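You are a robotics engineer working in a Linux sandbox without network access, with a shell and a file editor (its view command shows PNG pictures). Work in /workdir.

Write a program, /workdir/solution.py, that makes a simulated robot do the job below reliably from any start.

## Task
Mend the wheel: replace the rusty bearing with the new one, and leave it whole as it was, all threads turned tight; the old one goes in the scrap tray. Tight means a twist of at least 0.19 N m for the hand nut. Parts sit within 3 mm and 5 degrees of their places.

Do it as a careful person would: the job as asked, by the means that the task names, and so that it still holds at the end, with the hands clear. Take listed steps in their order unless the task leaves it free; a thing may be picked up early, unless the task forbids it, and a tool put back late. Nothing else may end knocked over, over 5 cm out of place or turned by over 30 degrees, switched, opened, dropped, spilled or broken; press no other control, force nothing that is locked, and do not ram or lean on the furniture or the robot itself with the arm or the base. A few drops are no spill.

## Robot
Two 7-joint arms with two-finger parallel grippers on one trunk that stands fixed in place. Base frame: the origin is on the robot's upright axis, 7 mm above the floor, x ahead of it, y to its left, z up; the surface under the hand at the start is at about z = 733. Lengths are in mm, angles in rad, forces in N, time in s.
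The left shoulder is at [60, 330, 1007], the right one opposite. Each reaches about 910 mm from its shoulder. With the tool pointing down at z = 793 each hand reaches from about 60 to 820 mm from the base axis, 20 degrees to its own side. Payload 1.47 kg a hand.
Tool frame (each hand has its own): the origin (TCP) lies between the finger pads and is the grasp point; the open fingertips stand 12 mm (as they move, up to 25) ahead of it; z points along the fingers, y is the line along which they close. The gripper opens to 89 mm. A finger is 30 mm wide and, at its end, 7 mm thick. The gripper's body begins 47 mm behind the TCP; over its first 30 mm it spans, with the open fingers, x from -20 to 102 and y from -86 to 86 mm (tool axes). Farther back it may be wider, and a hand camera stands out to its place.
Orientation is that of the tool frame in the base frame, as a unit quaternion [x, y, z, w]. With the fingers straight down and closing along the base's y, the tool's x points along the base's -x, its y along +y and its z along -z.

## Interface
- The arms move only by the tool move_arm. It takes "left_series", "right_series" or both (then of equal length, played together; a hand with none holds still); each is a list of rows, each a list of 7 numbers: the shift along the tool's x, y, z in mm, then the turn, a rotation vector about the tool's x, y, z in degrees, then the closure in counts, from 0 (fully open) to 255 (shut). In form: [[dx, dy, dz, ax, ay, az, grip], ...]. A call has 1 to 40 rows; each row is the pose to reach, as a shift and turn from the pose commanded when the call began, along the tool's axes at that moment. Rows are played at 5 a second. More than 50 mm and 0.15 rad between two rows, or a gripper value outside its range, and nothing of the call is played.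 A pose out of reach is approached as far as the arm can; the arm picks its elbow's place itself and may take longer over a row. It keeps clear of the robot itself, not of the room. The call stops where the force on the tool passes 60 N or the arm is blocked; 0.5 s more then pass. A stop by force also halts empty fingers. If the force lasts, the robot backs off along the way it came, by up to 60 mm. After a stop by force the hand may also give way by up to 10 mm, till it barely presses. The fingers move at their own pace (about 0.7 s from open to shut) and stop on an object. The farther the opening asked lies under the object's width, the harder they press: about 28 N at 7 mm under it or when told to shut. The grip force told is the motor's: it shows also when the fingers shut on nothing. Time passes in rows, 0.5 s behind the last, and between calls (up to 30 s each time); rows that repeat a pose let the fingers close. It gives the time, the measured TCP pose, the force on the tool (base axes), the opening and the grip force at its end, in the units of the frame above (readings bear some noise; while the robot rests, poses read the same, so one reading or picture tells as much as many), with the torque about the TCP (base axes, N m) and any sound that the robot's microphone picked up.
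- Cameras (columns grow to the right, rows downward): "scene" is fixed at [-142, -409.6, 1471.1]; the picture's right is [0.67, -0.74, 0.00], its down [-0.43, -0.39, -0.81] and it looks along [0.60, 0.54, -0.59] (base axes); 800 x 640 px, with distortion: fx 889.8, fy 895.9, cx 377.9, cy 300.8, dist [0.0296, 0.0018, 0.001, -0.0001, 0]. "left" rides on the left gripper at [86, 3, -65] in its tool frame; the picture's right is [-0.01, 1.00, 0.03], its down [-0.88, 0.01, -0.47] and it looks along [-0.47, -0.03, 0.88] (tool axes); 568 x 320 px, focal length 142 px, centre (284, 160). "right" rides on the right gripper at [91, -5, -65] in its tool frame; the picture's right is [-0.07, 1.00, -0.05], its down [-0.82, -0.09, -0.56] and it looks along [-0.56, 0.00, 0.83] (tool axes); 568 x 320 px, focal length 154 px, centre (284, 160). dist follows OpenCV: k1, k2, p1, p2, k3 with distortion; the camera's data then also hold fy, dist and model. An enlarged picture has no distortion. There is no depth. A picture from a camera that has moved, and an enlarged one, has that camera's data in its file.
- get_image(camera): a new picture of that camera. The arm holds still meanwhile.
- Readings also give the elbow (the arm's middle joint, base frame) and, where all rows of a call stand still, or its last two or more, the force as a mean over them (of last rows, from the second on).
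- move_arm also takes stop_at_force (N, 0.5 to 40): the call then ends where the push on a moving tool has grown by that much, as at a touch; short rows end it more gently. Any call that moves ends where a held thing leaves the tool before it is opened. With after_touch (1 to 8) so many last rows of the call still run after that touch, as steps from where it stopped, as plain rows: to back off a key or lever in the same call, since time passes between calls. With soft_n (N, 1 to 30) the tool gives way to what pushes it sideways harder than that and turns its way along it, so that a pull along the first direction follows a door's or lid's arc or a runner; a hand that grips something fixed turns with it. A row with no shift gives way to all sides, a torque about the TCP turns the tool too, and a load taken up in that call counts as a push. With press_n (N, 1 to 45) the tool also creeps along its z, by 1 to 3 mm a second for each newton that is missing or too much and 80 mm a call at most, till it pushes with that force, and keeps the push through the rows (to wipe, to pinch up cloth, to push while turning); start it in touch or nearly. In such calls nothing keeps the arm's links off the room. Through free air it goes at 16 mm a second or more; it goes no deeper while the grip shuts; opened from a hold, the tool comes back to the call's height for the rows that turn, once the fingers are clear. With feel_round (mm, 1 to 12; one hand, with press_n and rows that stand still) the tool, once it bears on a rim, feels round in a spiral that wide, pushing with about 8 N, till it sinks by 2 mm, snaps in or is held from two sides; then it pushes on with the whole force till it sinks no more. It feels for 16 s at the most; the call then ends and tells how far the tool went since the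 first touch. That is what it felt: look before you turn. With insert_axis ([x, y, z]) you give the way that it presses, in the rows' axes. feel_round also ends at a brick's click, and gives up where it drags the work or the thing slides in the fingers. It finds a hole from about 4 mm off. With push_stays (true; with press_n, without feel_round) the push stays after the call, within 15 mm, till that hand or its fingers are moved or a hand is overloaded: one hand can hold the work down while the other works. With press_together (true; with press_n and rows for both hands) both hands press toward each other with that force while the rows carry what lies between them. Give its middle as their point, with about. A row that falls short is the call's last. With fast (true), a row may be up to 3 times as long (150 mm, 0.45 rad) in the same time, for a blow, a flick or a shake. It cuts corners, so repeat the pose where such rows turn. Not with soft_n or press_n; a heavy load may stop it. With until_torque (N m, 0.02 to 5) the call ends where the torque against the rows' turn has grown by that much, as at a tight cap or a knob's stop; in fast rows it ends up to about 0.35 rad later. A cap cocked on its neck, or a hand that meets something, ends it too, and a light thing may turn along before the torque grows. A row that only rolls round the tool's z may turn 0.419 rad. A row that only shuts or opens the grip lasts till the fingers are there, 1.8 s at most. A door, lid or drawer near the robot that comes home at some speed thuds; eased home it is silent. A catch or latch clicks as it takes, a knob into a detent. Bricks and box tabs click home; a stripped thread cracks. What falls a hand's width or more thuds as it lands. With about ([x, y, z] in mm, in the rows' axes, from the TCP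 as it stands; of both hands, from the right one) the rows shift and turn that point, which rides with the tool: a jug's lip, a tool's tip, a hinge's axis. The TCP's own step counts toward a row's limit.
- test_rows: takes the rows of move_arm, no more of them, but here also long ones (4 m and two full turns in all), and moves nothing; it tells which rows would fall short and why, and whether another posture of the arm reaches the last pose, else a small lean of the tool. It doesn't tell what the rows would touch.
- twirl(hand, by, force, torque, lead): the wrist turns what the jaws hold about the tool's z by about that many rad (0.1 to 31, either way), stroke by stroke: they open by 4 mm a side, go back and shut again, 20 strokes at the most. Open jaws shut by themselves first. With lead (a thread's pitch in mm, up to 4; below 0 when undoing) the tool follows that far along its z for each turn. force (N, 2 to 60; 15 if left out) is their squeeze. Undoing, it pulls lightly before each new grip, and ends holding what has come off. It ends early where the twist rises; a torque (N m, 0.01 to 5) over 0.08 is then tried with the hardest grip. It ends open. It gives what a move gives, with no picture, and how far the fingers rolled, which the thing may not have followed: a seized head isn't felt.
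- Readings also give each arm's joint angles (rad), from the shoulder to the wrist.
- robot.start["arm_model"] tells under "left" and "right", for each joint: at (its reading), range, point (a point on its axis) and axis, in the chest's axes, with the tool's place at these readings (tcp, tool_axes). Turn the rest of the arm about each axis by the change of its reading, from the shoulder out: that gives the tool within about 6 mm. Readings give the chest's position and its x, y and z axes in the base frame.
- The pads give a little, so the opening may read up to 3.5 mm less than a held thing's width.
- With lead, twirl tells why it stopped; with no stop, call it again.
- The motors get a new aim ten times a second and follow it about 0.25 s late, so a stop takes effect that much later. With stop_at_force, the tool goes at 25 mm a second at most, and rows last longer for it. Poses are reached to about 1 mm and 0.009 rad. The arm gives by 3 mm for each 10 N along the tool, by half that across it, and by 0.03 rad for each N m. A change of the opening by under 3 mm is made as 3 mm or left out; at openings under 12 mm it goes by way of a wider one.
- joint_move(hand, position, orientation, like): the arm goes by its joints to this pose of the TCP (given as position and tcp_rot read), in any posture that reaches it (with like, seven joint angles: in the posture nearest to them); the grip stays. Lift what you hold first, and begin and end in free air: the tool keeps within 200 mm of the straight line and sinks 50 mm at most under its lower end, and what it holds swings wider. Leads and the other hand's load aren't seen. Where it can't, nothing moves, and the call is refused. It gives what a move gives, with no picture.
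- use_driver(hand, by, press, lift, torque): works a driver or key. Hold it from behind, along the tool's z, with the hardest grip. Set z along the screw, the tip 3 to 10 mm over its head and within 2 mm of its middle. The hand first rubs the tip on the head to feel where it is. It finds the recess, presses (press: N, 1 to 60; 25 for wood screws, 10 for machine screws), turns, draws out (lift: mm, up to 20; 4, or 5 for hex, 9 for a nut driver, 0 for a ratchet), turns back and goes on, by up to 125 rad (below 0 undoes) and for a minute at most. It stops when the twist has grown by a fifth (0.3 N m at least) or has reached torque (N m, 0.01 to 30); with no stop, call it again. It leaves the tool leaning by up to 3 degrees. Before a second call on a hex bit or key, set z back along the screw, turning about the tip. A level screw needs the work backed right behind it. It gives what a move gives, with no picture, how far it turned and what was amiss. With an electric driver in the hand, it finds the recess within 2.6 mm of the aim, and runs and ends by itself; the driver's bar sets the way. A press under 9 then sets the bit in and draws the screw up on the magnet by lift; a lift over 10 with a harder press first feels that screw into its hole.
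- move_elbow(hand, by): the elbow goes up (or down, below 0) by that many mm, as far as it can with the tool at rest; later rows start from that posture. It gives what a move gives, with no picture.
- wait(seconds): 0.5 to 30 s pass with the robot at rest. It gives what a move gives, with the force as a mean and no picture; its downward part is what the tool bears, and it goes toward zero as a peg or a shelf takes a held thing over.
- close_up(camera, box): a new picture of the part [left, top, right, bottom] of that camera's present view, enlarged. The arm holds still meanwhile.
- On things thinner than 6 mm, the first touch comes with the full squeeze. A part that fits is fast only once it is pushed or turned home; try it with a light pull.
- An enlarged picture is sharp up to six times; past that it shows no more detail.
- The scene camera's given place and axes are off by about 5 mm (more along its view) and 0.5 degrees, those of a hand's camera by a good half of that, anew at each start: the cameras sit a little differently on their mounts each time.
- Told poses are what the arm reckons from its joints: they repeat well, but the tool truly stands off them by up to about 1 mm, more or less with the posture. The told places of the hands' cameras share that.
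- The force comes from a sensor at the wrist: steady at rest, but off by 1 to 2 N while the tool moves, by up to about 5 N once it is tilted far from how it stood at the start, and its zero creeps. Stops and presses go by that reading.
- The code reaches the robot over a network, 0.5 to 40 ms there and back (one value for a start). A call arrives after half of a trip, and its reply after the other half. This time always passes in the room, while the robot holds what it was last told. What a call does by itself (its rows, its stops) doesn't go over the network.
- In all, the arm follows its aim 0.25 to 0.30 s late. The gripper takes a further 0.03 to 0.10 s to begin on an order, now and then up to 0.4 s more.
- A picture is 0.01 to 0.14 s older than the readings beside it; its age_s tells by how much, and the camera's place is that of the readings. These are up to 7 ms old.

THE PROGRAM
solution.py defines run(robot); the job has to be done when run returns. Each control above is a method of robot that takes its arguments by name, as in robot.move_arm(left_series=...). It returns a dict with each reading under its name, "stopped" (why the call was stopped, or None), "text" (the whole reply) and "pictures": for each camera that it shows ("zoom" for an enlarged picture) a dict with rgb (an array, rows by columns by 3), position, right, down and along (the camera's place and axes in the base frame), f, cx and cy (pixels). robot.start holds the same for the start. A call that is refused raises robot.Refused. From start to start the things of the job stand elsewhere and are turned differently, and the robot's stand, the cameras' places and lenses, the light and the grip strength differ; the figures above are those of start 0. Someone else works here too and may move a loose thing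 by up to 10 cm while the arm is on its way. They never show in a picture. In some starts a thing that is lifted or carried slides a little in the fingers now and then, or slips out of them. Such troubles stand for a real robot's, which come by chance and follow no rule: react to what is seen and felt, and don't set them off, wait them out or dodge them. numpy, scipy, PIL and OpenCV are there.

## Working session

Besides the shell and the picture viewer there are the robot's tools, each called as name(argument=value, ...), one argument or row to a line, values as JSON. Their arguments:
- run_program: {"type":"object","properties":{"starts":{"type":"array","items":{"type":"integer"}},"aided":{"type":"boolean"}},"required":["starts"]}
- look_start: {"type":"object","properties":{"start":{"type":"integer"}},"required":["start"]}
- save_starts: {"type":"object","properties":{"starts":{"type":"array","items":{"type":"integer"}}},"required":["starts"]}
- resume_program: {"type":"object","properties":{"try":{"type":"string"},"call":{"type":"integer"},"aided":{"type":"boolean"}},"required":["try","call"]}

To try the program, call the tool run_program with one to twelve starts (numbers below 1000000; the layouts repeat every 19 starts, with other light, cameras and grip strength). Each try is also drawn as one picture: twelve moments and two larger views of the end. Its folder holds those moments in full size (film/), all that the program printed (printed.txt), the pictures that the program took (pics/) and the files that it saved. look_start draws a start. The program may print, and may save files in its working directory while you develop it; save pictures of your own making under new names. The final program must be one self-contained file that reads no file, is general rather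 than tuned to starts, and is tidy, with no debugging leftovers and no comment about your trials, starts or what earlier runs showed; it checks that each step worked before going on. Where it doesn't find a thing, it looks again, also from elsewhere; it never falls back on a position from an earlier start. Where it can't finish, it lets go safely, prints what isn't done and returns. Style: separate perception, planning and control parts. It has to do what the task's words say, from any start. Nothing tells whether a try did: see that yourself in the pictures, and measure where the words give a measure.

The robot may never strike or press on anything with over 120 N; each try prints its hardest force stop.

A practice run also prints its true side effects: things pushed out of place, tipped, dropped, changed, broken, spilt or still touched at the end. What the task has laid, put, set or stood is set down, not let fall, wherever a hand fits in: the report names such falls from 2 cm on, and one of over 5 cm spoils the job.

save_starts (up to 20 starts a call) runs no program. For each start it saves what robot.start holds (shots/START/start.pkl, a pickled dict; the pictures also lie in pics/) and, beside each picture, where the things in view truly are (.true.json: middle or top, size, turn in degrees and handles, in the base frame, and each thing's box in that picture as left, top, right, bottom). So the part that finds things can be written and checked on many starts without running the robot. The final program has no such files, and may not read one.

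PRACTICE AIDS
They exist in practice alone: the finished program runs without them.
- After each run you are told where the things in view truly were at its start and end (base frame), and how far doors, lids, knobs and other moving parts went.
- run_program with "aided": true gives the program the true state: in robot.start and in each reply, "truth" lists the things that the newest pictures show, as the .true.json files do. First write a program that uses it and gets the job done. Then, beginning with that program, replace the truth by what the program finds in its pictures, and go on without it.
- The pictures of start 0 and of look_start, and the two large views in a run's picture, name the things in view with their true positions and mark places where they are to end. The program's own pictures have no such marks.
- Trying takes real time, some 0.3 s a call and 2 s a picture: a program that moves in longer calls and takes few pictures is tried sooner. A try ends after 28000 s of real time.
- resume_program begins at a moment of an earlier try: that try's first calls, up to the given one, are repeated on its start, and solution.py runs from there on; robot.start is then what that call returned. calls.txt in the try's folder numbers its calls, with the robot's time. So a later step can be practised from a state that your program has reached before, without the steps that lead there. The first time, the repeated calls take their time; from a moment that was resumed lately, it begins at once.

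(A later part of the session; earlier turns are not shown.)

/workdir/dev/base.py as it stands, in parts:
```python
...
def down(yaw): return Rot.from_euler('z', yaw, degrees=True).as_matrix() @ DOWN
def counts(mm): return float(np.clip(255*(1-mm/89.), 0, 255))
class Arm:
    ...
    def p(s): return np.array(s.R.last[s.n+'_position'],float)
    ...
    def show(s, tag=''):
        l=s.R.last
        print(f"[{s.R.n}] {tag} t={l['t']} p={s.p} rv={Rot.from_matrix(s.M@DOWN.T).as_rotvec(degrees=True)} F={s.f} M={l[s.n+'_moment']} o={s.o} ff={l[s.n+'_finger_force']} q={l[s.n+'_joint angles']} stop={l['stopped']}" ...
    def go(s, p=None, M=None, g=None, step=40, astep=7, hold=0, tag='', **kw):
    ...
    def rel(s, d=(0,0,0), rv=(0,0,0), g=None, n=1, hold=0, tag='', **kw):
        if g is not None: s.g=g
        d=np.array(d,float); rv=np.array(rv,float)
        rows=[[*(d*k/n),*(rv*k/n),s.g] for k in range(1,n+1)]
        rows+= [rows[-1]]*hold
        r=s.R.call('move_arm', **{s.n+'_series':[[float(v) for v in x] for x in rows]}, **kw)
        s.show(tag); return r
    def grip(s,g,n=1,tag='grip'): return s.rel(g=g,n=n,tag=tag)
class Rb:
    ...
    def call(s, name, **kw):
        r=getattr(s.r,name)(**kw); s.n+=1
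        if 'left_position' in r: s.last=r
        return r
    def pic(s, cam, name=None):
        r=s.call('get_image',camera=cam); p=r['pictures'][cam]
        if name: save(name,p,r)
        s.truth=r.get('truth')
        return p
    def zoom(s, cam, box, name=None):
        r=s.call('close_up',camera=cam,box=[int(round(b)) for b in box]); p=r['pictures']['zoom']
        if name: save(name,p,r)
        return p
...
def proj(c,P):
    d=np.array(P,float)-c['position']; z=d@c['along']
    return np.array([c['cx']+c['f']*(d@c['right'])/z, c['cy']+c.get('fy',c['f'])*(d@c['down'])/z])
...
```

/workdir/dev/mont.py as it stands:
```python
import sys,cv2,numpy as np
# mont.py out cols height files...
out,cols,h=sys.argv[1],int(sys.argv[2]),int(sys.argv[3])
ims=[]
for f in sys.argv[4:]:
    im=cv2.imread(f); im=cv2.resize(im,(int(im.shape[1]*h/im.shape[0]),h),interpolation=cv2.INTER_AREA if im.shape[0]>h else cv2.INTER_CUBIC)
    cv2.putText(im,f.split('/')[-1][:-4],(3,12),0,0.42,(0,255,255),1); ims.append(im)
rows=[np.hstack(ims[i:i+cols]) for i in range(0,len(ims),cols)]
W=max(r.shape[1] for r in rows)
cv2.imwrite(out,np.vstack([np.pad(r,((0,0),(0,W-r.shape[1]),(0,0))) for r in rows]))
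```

View /workdir/pics/a.png

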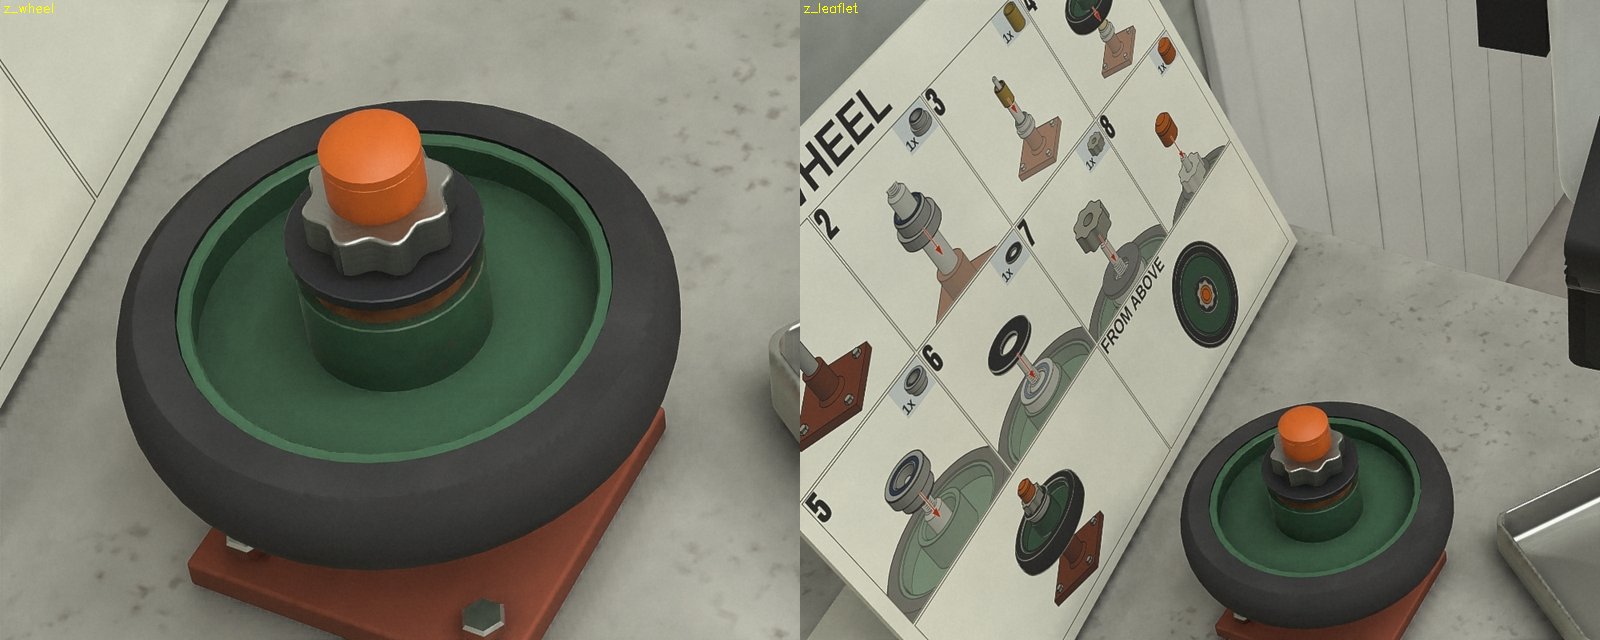

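View /workdir/pics/b.png

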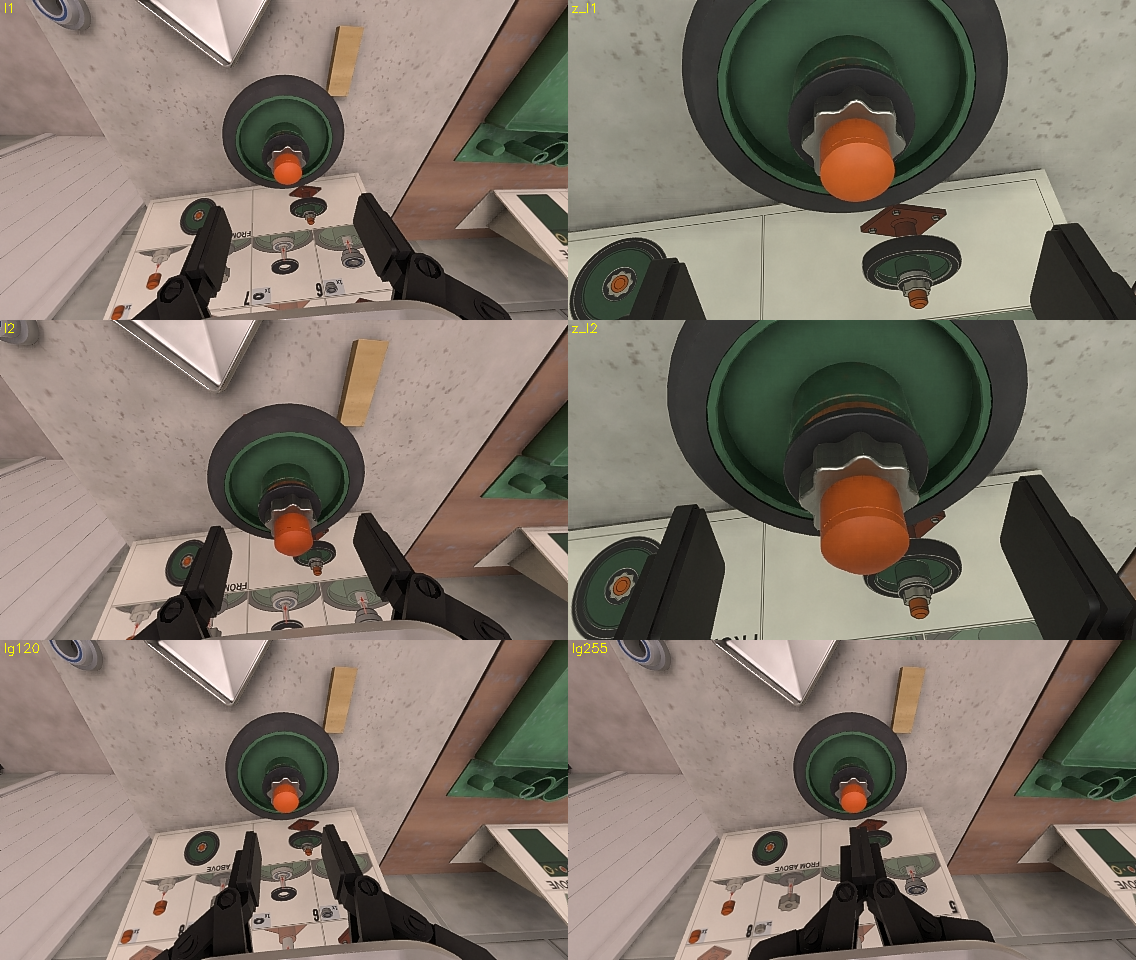

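```bash
cd /workdir && cat > dev/e2.py <<'E'
def tr(R,tag=''):
    print('   TRUTH',tag,[(x['name'],x['centre'],x.get('size'),x.get('yaw'),x.get('tilt')) for x in R.truth if 'centre' in x and x['name'] not in('leaflet','scrap tray','wood block','touch-up caddy')])
def run(robot):
    R=Rb(robot)
    a=R.left
    cap=np.array([564,67,882.])
    a.go([520,260,790],down(20))
    for g in [0,40,80,110,140,170,200,235]:
        a.go([520,260,772],down(20),g=g,hold=3)
        a.go([520,260,745],down(20),stop_at_force=3,step=1,tag='touch%d'%g)
        R.call('wait',seconds=0.5); a.show('wait')
    a.go([520,260,960],down(20),g=100)
    a.go([564,67,960],down(45))
    a.go([564,67,898],down(45),step=20)
    a.go([564,67,898],down(45))
    r=a.grip(255); print(r['text'])
    c=R.pic('left'); u=proj(c,cap); R.zoom('left',[u[0]-70,u[1]-70,u[0]+70,u[1]+70],'cap0')
    for k in range(6):
        a.rel([0,0,-3],hold=1,tag='pull')
    a.rel([0,0,-30],n=2)
    c=R.pic('left'); tr(R); u=proj(c,cap); R.zoom('left',[u[0]-70,u[1]-70,u[0]+70,u[1]+70],'cap1')
    sc=robot.start['pictures']['scene'];u=proj(sc,cap-[0,0,10]); R.zoom('scene',[u[0]-55,u[1]-55,u[0]+55,u[1]+55],'s_cap1')
E
cat dev/base.py dev/e2.py > solution.py; python3 -c "
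import pickle
for s in range(20):
    d=pickle.load(open(f'shots/{s}/start.pkl','rb'))
    print(s,[(c,d['pictures'][c]['f'],d['pictures'][c].get('dist'),d['pictures'][c].get('model'),(d['pictures'][c]['position']-d[c+'_position']).round(0).tolist(),d['pictures'][c]['along'].round(2).tolist()) for c in ['left','right']], d['pictures']['scene'].get('model'))
"
```

```text
0 [('left', 141.9, None, None, [-87.0, 4.0, 64.0], [0.47, -0.03, -0.88]), ('right', 154.4, None, None, [-91.0, -6.0, 66.0], [0.56, -0.0, -0.83])] radial
1 [('left', 138.5, None, None, [-84.0, 7.0, 65.0], [0.46, 0.01, -0.89]), ('right', 152.9, None, None, [-91.0, 3.0, 68.0], [0.53, 0.01, -0.85])] radial
2 [('left', 159.1, None, None, [-85.0, -4.0, 65.0], [0.52, -0.03, -0.85]), ('right', 145.8, None, None, [-86.0, -5.0, 67.0], [0.45, -0.02, -0.89])] radial
3 [('left', 150.3, None, None, [-87.0, 0.0, 69.0], [0.5, -0.06, -0.87]), ('right', 149.3, None, None, [-88.0, -5.0, 66.0], [0.46, 0.04, -0.88])] radial
4 [('left', 156.1, None, None, [-86.0, -2.0, 63.0], [0.53, 0.0, -0.85]), ('right', 150.0, None, None, [-86.0, 2.0, 65.0], [0.5, 0.04, -0.87])] radial
5 [('left', 169.8, None, None, [-92.0, -3.0, 63.0], [0.55, 0.01, -0.83]), ('right', 151.6, None, None, [-90.0, 3.0, 68.0], [0.45, -0.02, -0.89])] radial
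6 [('left', 170.8, None, None, [-91.0, -3.0, 67.0], [0.52, -0.06, -0.85]), ('right', 148.7, None, None, [-93.0, -6.0, 68.0], [0.55, 0.02, -0.84])] radial
7 [('left', 138.5, None, None, [-87.0, 7.0, 67.0], [0.48, 0.01, -0.88]), ('right', 156.6, None, None, [-92.0, -5.0, 65.0], [0.57, 0.04, -0.82])] radial
8 [('left', 159.8, None, None, [-86.0, 4.0, 66.0], [0.55, 0.01, -0.83]), ('right', 141.5, None, None, [-87.0, 2.0, 70.0], [0.57, -0.04, -0.82])] radial
9 [('left', 162.1, None, None, [-95.0, 2.0, 69.0], [0.56, -0.06, -0.83]), ('right', 164.5, None, None, [-90.0, -2.0, 65.0], [0.52, -0.01, -0.86])] radial
10 [('left', 168.7, None, None, [-86.0, 6.0, 67.0], [0.47, 0.04, -0.88]), ('right', 164.1, None, None, [-92.0, 4.0, 65.0], [0.49, -0.06, -0.87])] radial
11 [('left', 147.8, None, None, [-86.0, 6.0, 68.0], [0.46, 0.05, -0.89]), ('right', 165.0, None, None, [-88.0, -0.0, 67.0], [0.5, 0.04, -0.86])] radial
12 [('left', 171.8, None, None, [-90.0, -2.0, 64.0], [0.58, 0.07, -0.81]), ('right', 156.6, None, None, [-86.0, 2.0, 69.0], [0.55, 0.04, -0.83])] radial
13 [('left', 139.5, None, None, [-86.0, -2.0, 68.0], [0.57, -0.06, -0.82]), ('right', 150.7, None, None, [-88.0, 0.0, 69.0], [0.48, 0.01, -0.88])] radial
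14 [('left', 149.5, None, None, [-94.0, -0.0, 65.0], [0.51, -0.02, -0.86]), ('right', 161.6, None, None, [-90.0, 1.0, 68.0], [0.55, 0.0, -0.83])] radial
15 [('left', 149.0, None, None, [-91.0, -2.0, 66.0], [0.59, 0.01, -0.81]), ('right', 145.6, None, None, [-92.0, -1.0, 67.0], [0.58, 0.01, -0.81])] radial
16 [('left', 149.7, None, None, [-93.0, 6.0, 68.0], [0.51, 0.02, -0.86]), ('right', 144.1, None, None, [-90.0, -1.0, 66.0], [0.55, 0.05, -0.83])] radial
17 [('left', 146.7, None, None, [-91.0, -2.0, 63.0], [0.5, -0.04, -0.87]), ('right', 155.8, None, None, [-88.0, 0.0, 66.0], [0.57, 0.03, -0.82])] radial
18 [('left', 154.0, None, None, [-88.0, -3.0, 69.0], [0.55, 0.03, -0.83]), ('right', 175.7, None, None, [-86.0, 2.0, 66.0], [0.51, 0.04, -0.86])] radial
19 [('left', 155.1, None, None, [-86.0, 4.0, 64.0], [0.46, 0.04, -0.89]), ('right', 141.0, None, None, [-88.0, 4.0, 67.0], [0.47, -0.05, -0.88])] radial
```

run_program(
  starts=[5],
  aided=true,
)

```text
start 5: the program ran to its end; ended at 60 s after 42 calls; force stops 0; side effects: hub cap is still touched; picture: runs/004_start5/film.png
truly, at the start (base frame, mm): tyred wheel middle [564.0, 67.0, 819.0], turned -95.0 degrees; bearing middle [413.0, -165.0, 750.0], turned 129.0 degrees; thrust washer middle [564.0, 67.0, 856.0], turned -95.0 degrees; hand nut middle [564.0, 67.0, 865.0], turned -95.0 degrees; axle cap middle [564.0, 67.0, 882.0], turned -95.0 degrees; rusty bearing middle [564.0, 67.0, 844.0], turned -95.0 degrees; scrap tray top [409.0, 1.0, 744.0], turned 48.0 degrees; wood block middle [491.0, 156.0, 748.0], turned -96.0 degrees; scrap tray middle [409.0, 1.0, 754.0], turned 48.0 degrees
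truly, at the end (base frame, mm): tyred wheel middle [564.0, 67.0, 819.0], turned -95.0 degrees; bearing middle [413.0, -165.0, 750.0], turned 129.0 degrees; thrust washer middle [564.0, 67.0, 856.0], turned -95.0 degrees; hand nut middle [564.0, 67.0, 865.0], turned -95.0 degrees; axle cap middle [564.0, 67.0, 930.0], turned -96.0 degrees; rusty bearing middle [564.0, 67.0, 844.0], turned -95.0 degrees; scrap tray top [409.0, 1.0, 744.0], turned 48.0 degrees; wood block middle [491.0, 156.0, 748.0], turned -96.0 degrees; leaflet middle [775.0, 3.0, 888.0], turned -86.0 degrees; scrap tray middle [409.0, 1.0, 754.0], turned 48.0 degrees
63.8, 67.3, 897.9]
left_tcp_rot: [-0.384, 0.924, -0.001, -0.001]
left_ft_force: [-2.2, 1.7, 1.1]
left_mean force: [-1.45, 1.19, 0.62]
left_moment: [0.05, 0.09, 0.0]
left_opening: 25.5
left_finger_force: 27.8
left_joint angles: [0.764, 0.408, -0.332, 1.73, 0.155, 1.028, -1.976]
left_elbow: [189.1, 230.1, 1256.1]
right_position: [381.8, -89.6, 1151.8]
right_tcp_rot: [0.001, 1.0, 0.0, 0.001]
right_ft_force: [0.1, 0.0, 0.0]
right_mean force: [0.06, 0.07, 0.06]
right_moment: [-0.01, 0.01, 0.0]
right_opening: 88.8
right_finger_force: 0.1
right_joint angles: [0.784, -0.222, -0.119, 1.744, -0.026, 1.62, -2.473]
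right_elbow: [54.8, -343.9, 1304.3]
left joints allow a turn about the tool's z of: [1.222, -5.585]
chest position: [-0.2, 0.2, 1007.1]
chest axes: [[1.0, 0.0, 0.0001], [0.0, 1.0, 0.0], [-0.0001, 0.0, 1.0]]
[33] pull t=54.0 p=[563.8  67.3 897.9] rv=[-0.12  0.12 45.18] F=[ 0.5  2.  -6.5] M=[0.03, 0.07, 0.0] o=25.5 ff=27.9 q=[0.764, 0.407, -0.33, 1.731, 0.154, 1.028, -1.974] stop=None
[34] pull t=55.0 p=[563.9  67.2 906.8] rv=[-0.47  0.   45.13] F=[-2.8  2.9  0.4] M=[0.07, 0.1, 0.01] o=25.5 ff=28.0 q=[0.764, 0.396, -0.332, 1.724, 0.152, 1.042, -1.974] stop=None
[35] pull t=55.9 p=[564.3  66.4 908.9] rv=[-0.47 -0.12 45.13] F=[-0.3  0.5  1.8] M=[-0.01, 0.0, 0.01] o=25.5 ff=28.1 q=[0.764, 0.394, -0.33, 1.719, 0.15, 1.045, -1.972] stop=None
[36] pull t=56.9 p=[564.   66.8 910.1] rv=[-0.35  0.12 45.03] F=[-0.1 -0.1  0. ] M=[0.01, -0.02, 0.01] o=25.5 ff=27.6 q=[0.763, 0.393, -0.33, 1.716, 0.148, 1.052, -1.97] stop=None
[37] pull t=57.9 p=[564.   67.  913.3] rv=[-0.35  0.   45.03] F=[-0.1 -0.2  0.3] M=[0.02, -0.01, 0.01] o=25.5 ff=27.6 q=[0.763, 0.389, -0.33, 1.712, 0.147, 1.059, -1.97] stop=None
[38] pull t=58.8 p=[563.9  66.9 916.5] rv=[-0.35  0.   45.03] F=[-0.1  0.1 -0.1] M=[-0.03, -0.02, 0.01] o=25.5 ff=27.8 q=[0.763, 0.386, -0.33, 1.707, 0.145, 1.068, -1.969] stop=None
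[39]  t=59.8 p=[563.6  67.2 946.2] rv=[-0.24  0.   45.03] F=[-0.1  0.3  0.5] M=[-0.06, -0.03, 0.0] o=25.5 ff=27.4 q=[0.757, 0.358, -0.328, 1.658, 0.129, 1.143, -1.958] stop=None
   TRUTH  [('tyred wheel', [564.0, 67.0, 819.0], [148.0, 148.0, 51.0], -95.0, 0), ('bearing', [413.0, -165.0, 750.0], [43.0, 43.0, 20.0], 129.0, 0), ('thrust washer', [564.0, 67.0, 856.0], [51.0, 51.0, 4.0], -95.0, 0), ('hand nut', [564.0, 67.0, 865.0], [39.0, 39.0, 13.0], -95.0, 0), ('axle cap', [564.0, 67.0, 930.0], [26.0, 26.0, 20.0], -96.0, 0), ('rusty bearing', [564.0, 67.0, 844.0], [43.0, 43.0, 20.0], -95.0, 180)]
```

```bash
cd /workdir/runs/004_start5 && grep -E "touch|wait" printed.txt | sed 's/q=\[[^]]*\]//' | cut -c1-200; python3 ../../dev/mont.py /workdir/pics/b.png 3 320 cap0.png cap1.png s_cap1.png
```

```text
[3] touch0 t=9.0 p=[519.5 259.7 752.2] rv=[-0.12  0.   19.92] F=[ 0.3 -0.2  0.4] M=[0.04, 0.02, 0.0] o=88.8 ff=0.0  stop=stopped in row 22 (left hand): the force on the tool changed by as much as was 
[4] wait t=10.0 p=[519.4 259.7 752.2] rv=[-0.12  0.   19.92] F=[0.  0.  0.3] M=[0.02, -0.01, 0.0] o=88.8 ff=0.1  stop=None
[6] touch40 t=15.6 p=[521.1 260.1 757.3] rv=[ 0.    0.12 19.92] F=[-0.2 -0.4  0.6] M=[0.06, -0.02, 0.01] o=74.7 ff=0.5  stop=stopped in row 19 (left hand): the force on the tool changed by as much as 
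[7] wait t=16.6 p=[521.2 260.2 757.4] rv=[ 0.    0.   19.92] F=[-0.4 -0.2  0.2] M=[0.02, -0.03, 0.02] o=74.7 ff=0.3  stop=None
[9] touch80 t=21.1 p=[519.6 259.8 760.8] rv=[ 0.    0.12 19.92] F=[-0.1 -0.1  0.2] M=[0.03, -0.01, 0.0] o=60.7 ff=0.1  stop=stopped in row 14 (left hand): the force on the tool changed by as much as w
[10] wait t=22.2 p=[519.7 259.8 760.8] rv=[ 0.    0.12 19.92] F=[ 0.  -0.1  0.2] M=[0.01, 0.01, 0.0] o=60.7 ff=0.1  stop=None
[12] touch110 t=26.3 p=[519.5 259.9 762.8] rv=[ 0.    0.12 19.92] F=[ 0.2 -0.1  0.6] M=[0.01, 0.01, 0.0] o=50.7 ff=0.1  stop=stopped in row 12 (left hand): the force on the tool changed by as much as 
[13] wait t=27.4 p=[519.5 259.8 762.8] rv=[ 0.    0.12 19.92] F=[ 0.  -0.1  0.5] M=[0.01, 0.01, 0.0] o=50.7 ff=0.0  stop=None
[15] touch140 t=31.2 p=[519.6 259.1 764.2] rv=[ 0.12 -0.35 20.39] F=[0.1 0.3 0.7] M=[-0.01, 0.02, -0.01] o=40.0 ff=0.6  stop=stopped in row 10 (left hand): the force on the tool changed by as much as 
[16] wait t=32.2 p=[519.6 259.2 764.2] rv=[ 0.12 -0.35 20.39] F=[0.2 0.  0.3] M=[0.01, 0.02, 0.0] o=40.0 ff=0.2  stop=None
[18] touch170 t=36.0 p=[520.  260.2 765. ] rv=[ 0.12  0.12 19.92] F=[ 0.1 -0.1  0.6] M=[0.02, -0.01, 0.01] o=30.0 ff=0.0  stop=stopped in row 9 (left hand): the force on the tool changed by as much as
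[19] wait t=37.0 p=[520.  260.1 765. ] rv=[ 0.12  0.12 19.92] F=[ 0.1 -0.2  0.3] M=[0.02, 0.02, 0.01] o=30.0 ff=0.0  stop=None
[21] touch200 t=40.6 p=[520.6 260.5 765.2] rv=[ 0.12  0.12 19.92] F=[ 0.  -0.3  0.6] M=[0.03, 0.01, 0.0] o=18.9 ff=0.0  stop=stopped in row 9 (left hand): the force on the tool changed by as much as w
[22] wait t=41.6 p=[520.7 260.5 765.2] rv=[ 0.12  0.12 19.92] F=[0.2 0.1 0.3] M=[0.0, 0.04, 0.0] o=18.9 ff=0.0  stop=None
[24] touch235 t=45.5 p=[519.7 259.5 764.9] rv=[-0.46  0.   19.92] F=[0.1 0.2 0.3] M=[-0.03, 0.0, 0.01] o=5.9 ff=0.1  stop=stopped in row 10 (left hand): the force on the tool changed by as much as was
[25] wait t=46.5 p=[519.7 259.5 764.9] rv=[-0.46  0.   19.92] F=[0.  0.1 0.3] M=[-0.02, 0.0, 0.0] o=5.9 ff=0.1  stop=None
```

View /workdir/pics/b.png

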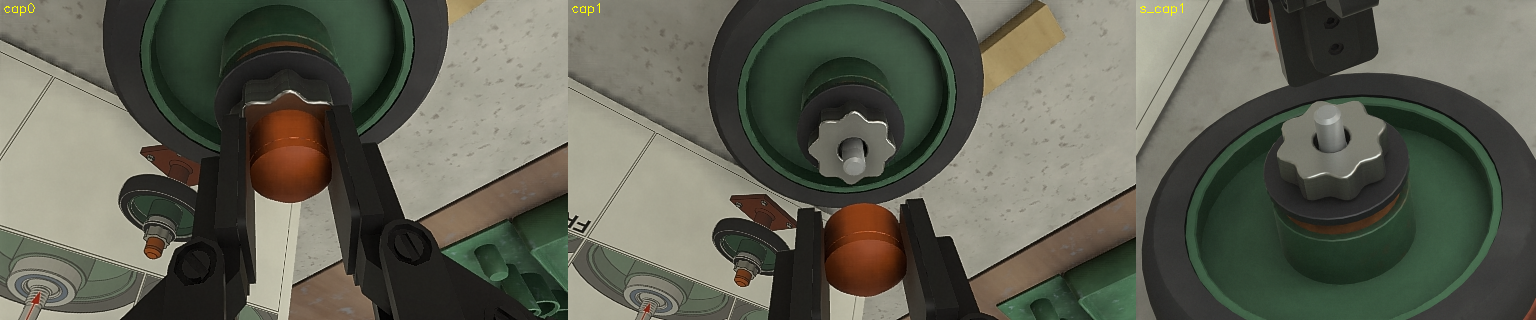

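```bash
cd /workdir && cat >> dev/base.py <<'E'
def tr(R,tag=''):
    print('   TRUTH',tag,[(x['name'],x['centre'],x.get('size'),x.get('yaw'),x.get('tilt')) for x in R.truth if 'centre' in x and x['name'] not in('leaflet','scrap tray','wood block','touch-up caddy')])
def txt(r):
    print('   TXT',[l for l in r['text'].split('\n') if not l.startswith(('left_','right_','chest','t:'))], [k for k in r if not k.startswith(('left_','right_','chest'))])
def shots(R,a,name,P,w=70,ws=55):
    c=R.pic(a.n); u=proj(c,P); R.zoom(a.n,[u[0]-w,u[1]-w,u[0]+w,u[1]+w],name)
    sc=R.pic('scene'); tr(R,name); u=proj(sc,P); R.zoom('scene',[u[0]-ws,u[1]-ws,u[0]+ws,u[1]+ws],'s_'+name)
E
sed -i "s/ q={l\[s.n+'_joint angles'\]}/ q7={l[s.n+'_joint angles'][6]}/" dev/base.py
cat > dev/e3.py <<'E'
def run(robot):
    R=Rb(robot)
    a=R.left
    a.go([600,300,946],down(45))
    a.go([600,300,775],down(45))
    a.go([600,300,755],down(45),stop_at_force=3,step=2)
    a.grip(counts(45))
    a.go([600,300,960],down(45))
    a.go([564,67,940],down(85),g=counts(55))
    a.go([564,67,884],down(85),step=20)
    a.go([564,67,884],down(85))
    shots(R,a,'nut0',[564,67,865])
    for k in range(4):
        r=R.call('twirl',hand='left',by=-6.28,lead=-2,force=25); a.show('twirl'); txt(r)
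        shots(R,a,'nut%d'%(k+1),[564,67,865])
        if R.last['left_finger_force']>5: break
E
cat dev/base.py dev/e3.py > solution.py
```

```text
(no output)
```

resume_program(
  try="004_start5",
  call=42,
  aided=true,
)

```text
start 5: the program ran to its end; ended at 200 s after 32 calls; force stops 0; side effects: the hand isn't clear of hub nut; picture: runs/005_start5/film.png
truly, at the start (base frame, mm): tyred wheel middle [564.0, 67.0, 819.0], turned -95.0 degrees; bearing middle [413.0, -165.0, 750.0], turned 129.0 degrees; thrust washer middle [564.0, 67.0, 856.0], turned -95.0 degrees; hand nut middle [564.0, 67.0, 865.0], turned -95.0 degrees; axle cap middle [564.0, 67.0, 882.0], turned -95.0 degrees; rusty bearing middle [564.0, 67.0, 844.0], turned -95.0 degrees; scrap tray top [409.0, 1.0, 744.0], turned 48.0 degrees; wood block middle [491.0, 156.0, 748.0], turned -96.0 degrees; scrap tray middle [409.0, 1.0, 754.0], turned 48.0 degrees
truly, at the end (base frame, mm): tyred wheel middle [564.0, 67.0, 819.0], turned -95.0 degrees; bearing middle [413.0, -165.0, 750.0], turned 129.0 degrees; thrust washer middle [564.0, 67.0, 856.0], turned -95.0 degrees; hand nut middle [564.0, 67.0, 872.0], turned -97.0 degrees; axle cap middle [600.0, 300.0, 750.0], turned -96.0 degrees; rusty bearing middle [564.0, 67.0, 844.0], turned -95.0 degrees; scrap tray top [409.0, 1.0, 744.0], turned 48.0 degrees; wood block middle [491.0, 156.0, 748.0], turned -96.0 degrees; leaflet middle [775.0, 3.0, 888.0], turned -86.0 degrees; scrap tray middle [409.0, 1.0, 754.0], turned 48.0 degrees
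s']
   TRUTH nut1 [('tyred wheel', [564.0, 67.0, 819.0], [148.0, 148.0, 51.0], -95.0, 0), ('bearing', [413.0, -165.0, 750.0], [43.0, 43.0, 20.0], 129.0, 0), ('thrust washer', [564.0, 67.0, 856.0], [51.0, 51.0, 4.0], -95.0, 0), ('hand nut', [564.0, 67.0, 866.0], [39.0, 39.0, 13.0], -96.0, 0), ('axle cap', [600.0, 300.0, 750.0], [26.0, 26.0, 20.0], -96.0, 0), ('rusty bearing', [564.0, 67.0, 844.0], [43.0, 43.0, 20.0], -95.0, 180)]
[18] twirl t=131.1 p=[563.4  67.4 887.8] rv=[  0.77  -0.65 -95.67] F=[0.  0.1 0.1] M=[-0.02, 0.0, 0.01] o=58.8 ff=0.1 q7=1.801 stop=None
   TXT ['fingers rolled: -6.283', 'strokes: 3'] ['stopped', 'text', 't', 'fingers rolled', 'strokes', 'truth', 'pictures']
   TRUTH nut2 [('tyred wheel', [564.0, 67.0, 819.0], [148.0, 148.0, 51.0], -95.0, 0), ('bearing', [413.0, -165.0, 750.0], [43.0, 43.0, 20.0], 129.0, 0), ('thrust washer', [564.0, 67.0, 856.0], [51.0, 51.0, 4.0], -95.0, 0), ('hand nut', [564.0, 67.0, 868.0], [39.0, 39.0, 13.0], -97.0, 0), ('axle cap', [600.0, 300.0, 750.0], [26.0, 26.0, 20.0], -96.0, 0), ('rusty bearing', [564.0, 67.0, 844.0], [43.0, 43.0, 20.0], -95.0, 180)]
[23] twirl t=165.2 p=[563.2  67.3 889.9] rv=[  1.29  -0.52 -95.67] F=[0.3 0.2 0.3] M=[-0.04, 0.04, 0.0] o=58.8 ff=0.0 q7=1.801 stop=None
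   TXT ['fingers rolled: -6.283', 'strokes: 3'] ['stopped', 'text', 't', 'fingers rolled', 'strokes', 'truth', 'pictures']
   TRUTH nut3 [('tyred wheel', [564.0, 67.0, 819.0], [148.0, 148.0, 51.0], -95.0, 0), ('bearing', [413.0, -165.0, 750.0], [43.0, 43.0, 20.0], 129.0, 0), ('thrust washer', [564.0, 67.0, 856.0], [51.0, 51.0, 4.0], -95.0, 0), ('hand nut', [564.0, 67.0, 870.0], [39.0, 39.0, 13.0], -97.0, 0), ('axle cap', [600.0, 300.0, 750.0], [26.0, 26.0, 20.0], -96.0, 0), ('rusty bearing', [564.0, 67.0, 844.0], [43.0, 43.0, 20.0], -95.0, 180)]
[28] twirl t=199.7 p=[563.5  67.2 891.6] rv=[  1.16  -0.   -95.26] F=[0.4 0.4 0.2] M=[-0.07, 0.05, 0.01] o=58.8 ff=0.1 q7=1.81 stop=None
   TXT ['fingers rolled: -6.283', 'strokes: 3'] ['stopped', 'text', 't', 'fingers rolled', 'strokes', 'truth', 'pictures']
   TRUTH nut4 [('tyred wheel', [564.0, 67.0, 819.0], [148.0, 148.0, 51.0], -95.0, 0), ('bearing', [413.0, -165.0, 750.0], [43.0, 43.0, 20.0], 129.0, 0), ('thrust washer', [564.0, 67.0, 856.0], [51.0, 51.0, 4.0], -95.0, 0), ('hand nut', [564.0, 67.0, 872.0], [39.0, 39.0, 13.0], -97.0, 0), ('axle cap', [600.0, 300.0, 750.0], [26.0, 26.0, 20.0], -96.0, 0), ('rusty bearing', [564.0, 67.0, 844.0], [43.0, 43.0, 20.0], -95.0, 180)]
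```

```bash
cd /workdir/runs/005_start5 && grep -v TRUTH printed.txt | cut -c1-220 | head -12; python3 ../../dev/mont.py /workdir/pics/b.png 4 260 nut0.png s_nut0.png nut4.png s_nut4.png; tail -3 calls.txt
```

```text
[1]  t=61.6 p=[600.3 299.5 946. ] rv=[ 0.24  0.   44.92] F=[ 0.4 -0.5  0.5] M=[0.06, 0.05, 0.01] o=25.5 ff=28.1 q7=-2.4 stop=None
[2]  t=63.1 p=[601. 300. 775.] rv=[-0.24  0.12 45.03] F=[0.  0.  0.4] M=[-0.02, 0.01, 0.01] o=25.5 ff=28.2 q7=-2.519 stop=None
[3]  t=65.2 p=[599.8 299.5 766.7] rv=[-0.24  0.24 45.03] F=[ 0.  -0.1  0.3] M=[0.01, 0.0, 0.01] o=25.5 ff=28.1 q7=-2.522 stop=stopped in row 7 (left hand): the force on the tool changed by as much as was asked; the comma
[4] grip t=66.1 p=[599.8 299.5 766.7] rv=[-0.24  0.24 45.03] F=[ 0.1 -0.1  0.2] M=[0.0, 0.02, 0.01] o=44.4 ff=0.0 q7=-2.522 stop=None
[5]  t=67.7 p=[598.8 299.4 959.8] rv=[ 0.24 -0.47 44.92] F=[ 0.1  0.  -0.3] M=[-0.01, 0.04, 0.0] o=44.4 ff=0.0 q7=-2.377 stop=None
[6]  t=69.4 p=[564.8  67.6 940.5] rv=[ 0.25 -0.13 85.06] F=[0.4 0.2 0.6] M=[-0.02, 0.03, 0.01] o=54.4 ff=0.0 q7=-1.272 stop=None
[7]  t=70.6 p=[563.3  66.7 883.9] rv=[-0.13  0.13 85.06] F=[0.  0.1 0.5] M=[-0.01, -0.01, 0.01] o=54.4 ff=0.1 q7=-1.306 stop=None
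[8]  t=71.3 p=[564.3  66.8 884. ] rv=[-0.13  0.13 85.06] F=[0.  0.  0.1] M=[-0.01, -0.01, 0.01] o=54.4 ff=0.0 q7=-1.307 stop=None
[13] twirl t=96.7 p=[563.6  66.9 886. ] rv=[ -0.26  -0.52 -95.51] F=[0.4 0.  0.1] M=[0.0, 0.06, 0.01] o=58.8 ff=0.1 q7=1.719 stop=None
   TXT ['fingers rolled: -6.283', 'strokes: 3'] ['stopped', 'text', 't', 'fingers rolled', 'strokes', 'truth', 'pictures']
[18] twirl t=131.1 p=[563.4  67.4 887.8] rv=[  0.77  -0.65 -95.67] F=[0.  0.1 0.1] M=[-0.02, 0.0, 0.01] o=58.8 ff=0.1 q7=1.801 stop=None
   TXT ['fingers rolled: -6.283', 'strokes: 3'] ['stopped', 'text', 't', 'fingers rolled', 'strokes', 'truth', 'pictures']
72 199.7 s close_up
73 199.7 s get_image
74 199.8 s close_up
```

View /workdir/pics/b.png

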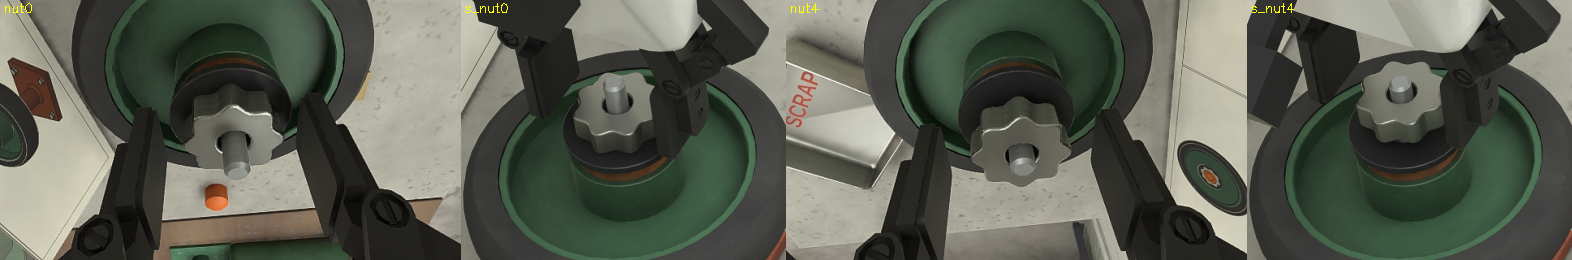

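```bash
cd /workdir && cat > dev/e4.py <<'E'
def run(robot):
    R=Rb(robot)
    a=R.left
    a.grip(255)
    a.rel([0,0,-3],hold=2,tag='pull')
    a.rel([0,0,3],hold=2,tag='back')
    for k in range(8):
        t=time.time()
        r=R.call('twirl',hand='left',by=-3.14,lead=-1.8,force=25); a.show('twirl'); txt(r); print(time.time()-t)
        R.pic('left'); print([x for x in R.truth if x['name']=='hand nut'])
        if R.last['left_finger_force']>5: break
    a.g=255
    a.rel([0,0,-40],n=8,stop_at_force=10)
    shots(R,a,'off',[564,67,875])
E
cat dev/base.py dev/e4.py > solution.py
```

```text
(no output)
```

resume_program(
  try="005_start5",
  call=74,
  aided=true,
)

```text
start 5: the program ran to its end; ended at 341 s after 18 calls; force stops 0; side effects: hub nut is still touched; picture: runs/006_start5/film.png
truly, at the start (base frame, mm): tyred wheel middle [564.0, 67.0, 819.0], turned -95.0 degrees; bearing middle [413.0, -165.0, 750.0], turned 129.0 degrees; thrust washer middle [564.0, 67.0, 856.0], turned -95.0 degrees; hand nut middle [564.0, 67.0, 865.0], turned -95.0 degrees; axle cap middle [564.0, 67.0, 882.0], turned -95.0 degrees; rusty bearing middle [564.0, 67.0, 844.0], turned -95.0 degrees; scrap tray top [409.0, 1.0, 744.0], turned 48.0 degrees; wood block middle [491.0, 156.0, 748.0], turned -96.0 degrees; scrap tray middle [409.0, 1.0, 754.0], turned 48.0 degrees
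truly, at the end (base frame, mm): tyred wheel middle [564.0, 67.0, 819.0], turned -95.0 degrees; bearing middle [413.0, -165.0, 750.0], turned 129.0 degrees; thrust washer middle [564.0, 67.0, 856.0], turned -95.0 degrees; hand nut middle [564.0, 68.0, 921.0], turned 78.0 degrees; axle cap middle [600.0, 300.0, 750.0], turned -96.0 degrees; rusty bearing middle [564.0, 67.0, 844.0], turned -95.0 degrees; scrap tray top [409.0, 1.0, 744.0], turned 48.0 degrees; wood block middle [491.0, 156.0, 748.0], turned -96.0 degrees; leaflet middle [775.0, 3.0, 888.0], turned -86.0 degrees; scrap tray middle [409.0, 1.0, 754.0], turned 48.0 degrees
, 'pictures']
12.236037015914917
[{'name': 'hand nut', 'centre': [564.0, 67.0, 872.0], 'size': [39.0, 39.0, 13.0], 'yaw': 77.0, 'tilt': 0, 'foot_top_z': [866.0, 879.0]}]
[6] twirl t=252.6 p=[564.   67.  893.9] rv=[  0.23   0.23 -34.8 ] F=[0.1 0.2 0.6] M=[-0.03, 0.02, 0.02] o=54.8 ff=0.1 q7=2.756 stop=None
   TXT ['fingers rolled: -3.142', 'strokes: 3'] ['stopped', 'text', 't', 'fingers rolled', 'strokes', 'truth', 'pictures']
18.209802389144897
[{'name': 'hand nut', 'centre': [564.0, 67.0, 873.0], 'size': [39.0, 39.0, 13.0], 'yaw': -102.0, 'tilt': 0, 'foot_top_z': [867.0, 880.0]}]
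[8] twirl t=281.8 p=[563.5  67.6 894.9] rv=[ -0.23   0.47 -34.8 ] F=[0.  0.2 0.4] M=[-0.03, 0.0, -0.01] o=54.8 ff=0.1 q7=2.794 stop=None
   TXT ['fingers rolled: -3.142', 'strokes: 3'] ['stopped', 'text', 't', 'fingers rolled', 'strokes', 'truth', 'pictures']
17.13410234451294
[{'name': 'hand nut', 'centre': [564.0, 67.0, 874.0], 'size': [39.0, 39.0, 13.0], 'yaw': 78.0, 'tilt': 0, 'foot_top_z': [868.0, 881.0]}]
[10] twirl t=311.1 p=[563.3  67.5 896.4] rv=[ -0.23   0.23 -34.55] F=[ 0.2 -0.1  0.6] M=[0.01, 0.03, 0.01] o=54.8 ff=0.0 q7=2.836 stop=None
   TXT ['fingers rolled: -3.142', 'strokes: 3'] ['stopped', 'text', 't', 'fingers rolled', 'strokes', 'truth', 'pictures']
18.18486452102661
[{'name': 'hand nut', 'centre': [564.0, 67.0, 875.0], 'size': [39.0, 39.0, 13.0], 'yaw': -102.0, 'tilt': 0, 'foot_top_z': [869.0, 881.0]}]
[12] twirl t=338.9 p=[563.3  68.7 901.6] rv=[ -0.23   0.   -34.44] F=[ 0.1  0.2 -0.1] M=[-0.05, 0.02, 0.0] o=36.3 ff=27.8 q7=2.868 stop=it has come off its thread and is still held
   TXT ['fingers rolled: -3.142', 'strokes: 3', 'stopped: it has come off its thread and is still held'] ['stopped', 'text', 't', 'fingers rolled', 'strokes', 'truth', 'pictures']
16.386359930038452
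[{'name': 'hand nut', 'centre': [564.0, 68.0, 880.0], 'size': [39.0, 39.0, 13.0], 'yaw': 78.0, 'tilt': 0, 'foot_top_z': [873.0, 886.0]}]
[14]  t=341.1 p=[563.   68.  942.4] rv=[ -0.23   0.   -34.44] F=[0.  0.1 0. ] M=[-0.02, 0.01, 0.0] o=36.3 ff=27.8 q7=2.889 stop=None
   TRUTH off [('tyred wheel', [564.0, 67.0, 819.0], [148.0, 148.0, 51.0], -95.0, 0), ('bearing', [413.0, -165.0, 750.0], [43.0, 43.0, 20.0], 129.0, 0), ('thrust washer', [564.0, 67.0, 856.0], [51.0, 51.0, 4.0], -95.0, 0), ('hand nut', [564.0, 68.0, 921.0], [39.0, 39.0, 13.0], 78.0, 0), ('axle cap', [600.0, 300.0, 750.0], [26.0, 26.0, 20.0], -96.0, 0), ('rusty bearing', [564.0, 67.0, 844.0], [43.0, 43.0, 20.0], -95.0, 180)]
```

```bash
cd /workdir/runs/006_start5 && grep -v TRUTH printed.txt | cut -c1-220 | head -4; python3 ../../dev/mont.py /workdir/pics/b.png 4 400 off.png s_off.png; tail -1 calls.txt
```

```text
[1] grip t=201.3 p=[563.7  67.1 891.9] rv=[  1.16  -0.   -95.26] F=[0.2 0.1 0.2] M=[-0.04, 0.02, 0.01] o=39.2 ff=28.0 q7=1.81 stop=None
[2] pull t=202.5 p=[563.7  67.1 891.9] rv=[  1.16  -0.   -95.26] F=[ 2.5 -0.8 -5. ] M=[-0.11, -0.04, 0.01] o=39.2 ff=27.2 q7=1.812 stop=None
[3] back t=203.6 p=[563.7  67.1 891.9] rv=[  1.16  -0.   -95.26] F=[0.  0.2 0.2] M=[-0.04, 0.02, 0.0] o=39.2 ff=27.9 q7=1.812 stop=None
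[4] twirl t=222.4 p=[563.1  67.5 892.7] rv=[  0.47  -0.12 -35.06] F=[0.3 0.2 0.6] M=[-0.04, 0.04, 0.0] o=58.8 ff=0.0 q7=2.819 stop=None
92 341.1 s close_up
```

View /workdir/pics/b.png

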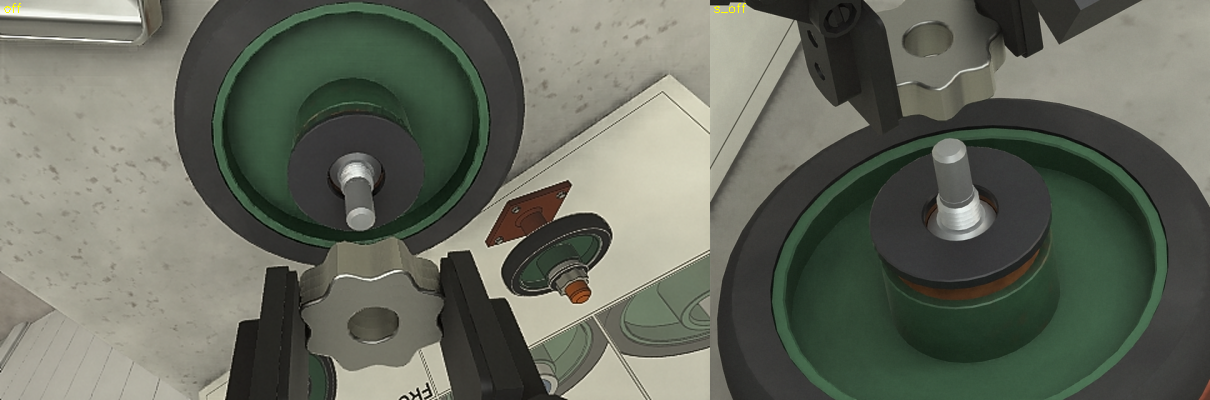

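```bash
cd /workdir && cat >> dev/base.py <<'E'
def tip(o): return float(np.interp(o,[6,19,30,40,50.7,60.7,74.7,88.8],[24.7,25,24.8,24,22.6,20.6,17.1,12]))
def put(a,x,y,z,yaw,o,up=960):
    a.go([x,y,a.p[2]],down(yaw)); a.go([x,y,z+10],down(yaw)); a.go([x,y,z-12],down(yaw),stop_at_force=3,step=2,tag='put'); a.grip(counts(o)); a.go([x,y,up],down(yaw))
def take(R,a,x,y,tipz,w,yaw,lift,name):
    a.go([x,y,a.p[2]],down(yaw),g=counts(w+14)); a.go([x,y,tipz+tip(w)+10],down(yaw)); a.go([x,y,tipz+tip(w)],down(yaw),step=5); a.grip(255)
    shots(R,a,name+'0',[x,y,tipz])
    a.rel([0,0,-4],n=2,hold=2,tag='pull'); a.rel([0,0,-4],n=2,hold=2,tag='pull')
    a.rel([0,0,-lift],n=int(lift/6),hold=3,tag='lift')
    shots(R,a,name+'1',[x,y,tipz+20],80,80)
E
cat > dev/e5.py <<'E'
def run(robot):
    R=Rb(robot)
    a=R.left
    t=time.time(); a.rel([0,0,-10],[0,0,281],n=12); print(time.time()-t)
    put(a,530,300,764,45,55)
    take(R,a,564,67,852,51,45,50,'washer')
    put(a,460,300,763,45,65)
    take(R,a,564,67,846.5,43,45,65,'ub')
    put(a,390,300,775,45,60)
    take(R,a,564,67,828,51,45,110,'wheel')
    put(a,370,160,797,45,68,1000)
    a.go([564,67,940],down(45))
    shots(R,a,'bare',[564,67,830],80,80)
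E
cat dev/base.py dev/e5.py > solution.py
```

```text
(no output)
```

resume_program(
  try="006_start5",
  call=92,
  aided=true,
)

```text
start 5: the program ran to its end; ended at 416 s after 71 calls; force stops 0; side effects: none; picture: runs/007_start5/film.png
truly, at the start (base frame, mm): tyred wheel middle [564.0, 67.0, 819.0], turned -95.0 degrees; bearing middle [413.0, -165.0, 750.0], turned 129.0 degrees; thrust washer middle [564.0, 67.0, 856.0], turned -95.0 degrees; hand nut middle [564.0, 67.0, 865.0], turned -95.0 degrees; axle cap middle [564.0, 67.0, 882.0], turned -95.0 degrees; rusty bearing middle [564.0, 67.0, 844.0], turned -95.0 degrees; scrap tray top [409.0, 1.0, 744.0], turned 48.0 degrees; wood block middle [491.0, 156.0, 748.0], turned -96.0 degrees; scrap tray middle [409.0, 1.0, 754.0], turned 48.0 degrees
truly, at the end (base frame, mm): bearing middle [564.0, 67.0, 794.0], turned -95.0 degrees; brass spacer middle [564.0, 67.0, 819.0], turned -95.0 degrees; tyred wheel middle [371.0, 160.0, 766.0], turned -96.0 degrees; bearing middle [413.0, -165.0, 750.0], turned 129.0 degrees; thrust washer middle [459.0, 299.0, 742.0], turned -95.0 degrees; hand nut middle [531.0, 301.0, 747.0], turned 158.0 degrees; axle cap middle [600.0, 300.0, 750.0], turned -96.0 degrees; rusty bearing middle [392.0, 301.0, 750.0], turned -95.0 degrees; scrap tray top [409.0, 1.0, 744.0], turned 48.0 degrees; wood block middle [491.0, 156.0, 748.0], turned -96.0 degrees; leaflet middle [775.0, 3.0, 888.0], turned -86.0 degrees; scrap tray middle [409.0, 1.0, 754.0], turned 48.0 degrees
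t=399.6 p=[564.1  66.8 853.7] rv=[ 0.12  0.   45.28] F=[-0.1  0.1 -1.7] M=[-0.01, 0.0, 0.0] o=48.8 ff=27.9 q7=-1.787 stop=None
[56] pull t=400.9 p=[563.8  67.2 858.3] rv=[ 0.    0.   45.28] F=[-0.4  0.  -2.2] M=[-0.01, -0.05, -0.01] o=48.8 ff=28.0 q7=-1.789 stop=None
[57] lift t=405.7 p=[563.1  66.7 968.5] rv=[ 0.12  0.   45.28] F=[-0.1  0.  -2.1] M=[-0.01, -0.01, -0.01] o=48.8 ff=28.2 q7=-1.81 stop=None
   TRUTH wheel1 [('bearing', [564.0, 67.0, 794.0], [43.0, 43.0, 20.0], -95.0, 0), ('brass spacer', [564.0, 67.0, 819.0], [28.0, 28.0, 29.0], -95.0, 0), ('tyred wheel', [564.0, 67.0, 937.0], [148.0, 148.0, 51.0], -95.0, 0), ('bearing', [413.0, -165.0, 750.0], [43.0, 43.0, 20.0], 129.0, 0), ('thrust washer', [459.0, 299.0, 742.0], [51.0, 51.0, 4.0], -95.0, 0), ('hand nut', [531.0, 301.0, 747.0], [39.0, 39.0, 13.0], 158.0, 0), ('axle cap', [600.0, 300.0, 750.0], [26.0, 26.0, 20.0], -96.0, 0), ('rusty bearing', [392.0, 301.0, 750.0], [43.0, 43.0, 20.0], -95.0, 180)]
[62]  t=407.5 p=[369.9 160.5 966.6] rv=[-0.12 -0.12 45.28] F=[-0.1  0.2 -2.3] M=[-0.02, 0.01, 0.0] o=48.8 ff=27.9 q7=-1.937 stop=None
[63]  t=408.9 p=[370.5 159.5 808. ] rv=[-0.12  0.   44.77] F=[ 0.3  0.4 -2.3] M=[-0.07, 0.03, 0.01] o=48.8 ff=28.0 q7=-1.887 stop=None
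[64] put t=410.9 p=[370.1 159.8 797.9] rv=[ 0.    0.   44.77] F=[ 0.2  0.2 -2.1] M=[-0.04, 0.04, 0.01] o=48.8 ff=27.7 q7=-1.876 stop=stopped in row 8 (left hand): the force on the tool changed by as much as was asked; the commanded pose now lies on the row's line, as far along as the tool got
[65] grip t=411.9 p=[370.3 159.8 798. ] rv=[-0.12  0.   44.77] F=[0.3 0.2 0.4] M=[-0.03, 0.05, 0.0] o=68.5 ff=0.1 q7=-1.876 stop=None
[66]  t=413.7 p=[369.7 160.1 999.9] rv=[-0.12  0.   44.77] F=[0.1 0.2 0.4] M=[-0.04, 0.01, 0.0] o=68.5 ff=0.0 q7=-1.937 stop=None
[67]  t=416.2 p=[564.7  68.5 940.2] rv=[ 0.    0.   45.28] F=[0.1 0.  0.6] M=[0.0, 0.02, 0.0] o=68.5 ff=0.1 q7=-1.817 stop=None
   TRUTH bare [('bearing', [564.0, 67.0, 794.0], [43.0, 43.0, 20.0], -95.0, 0), ('brass spacer', [564.0, 67.0, 819.0], [28.0, 28.0, 29.0], -95.0, 0), ('tyred wheel', [371.0, 160.0, 766.0], [148.0, 148.0, 51.0], -96.0, 0), ('bearing', [413.0, -165.0, 750.0], [43.0, 43.0, 20.0], 129.0, 0), ('thrust washer', [459.0, 299.0, 742.0], [51.0, 51.0, 4.0], -95.0, 0), ('hand nut', [531.0, 301.0, 747.0], [39.0, 39.0, 13.0], 158.0, 0), ('axle cap', [600.0, 300.0, 750.0], [26.0, 26.0, 20.0], -96.0, 0), ('rusty bearing', [392.0, 301.0, 750.0], [43.0, 43.0, 20.0], -95.0, 180)]
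```

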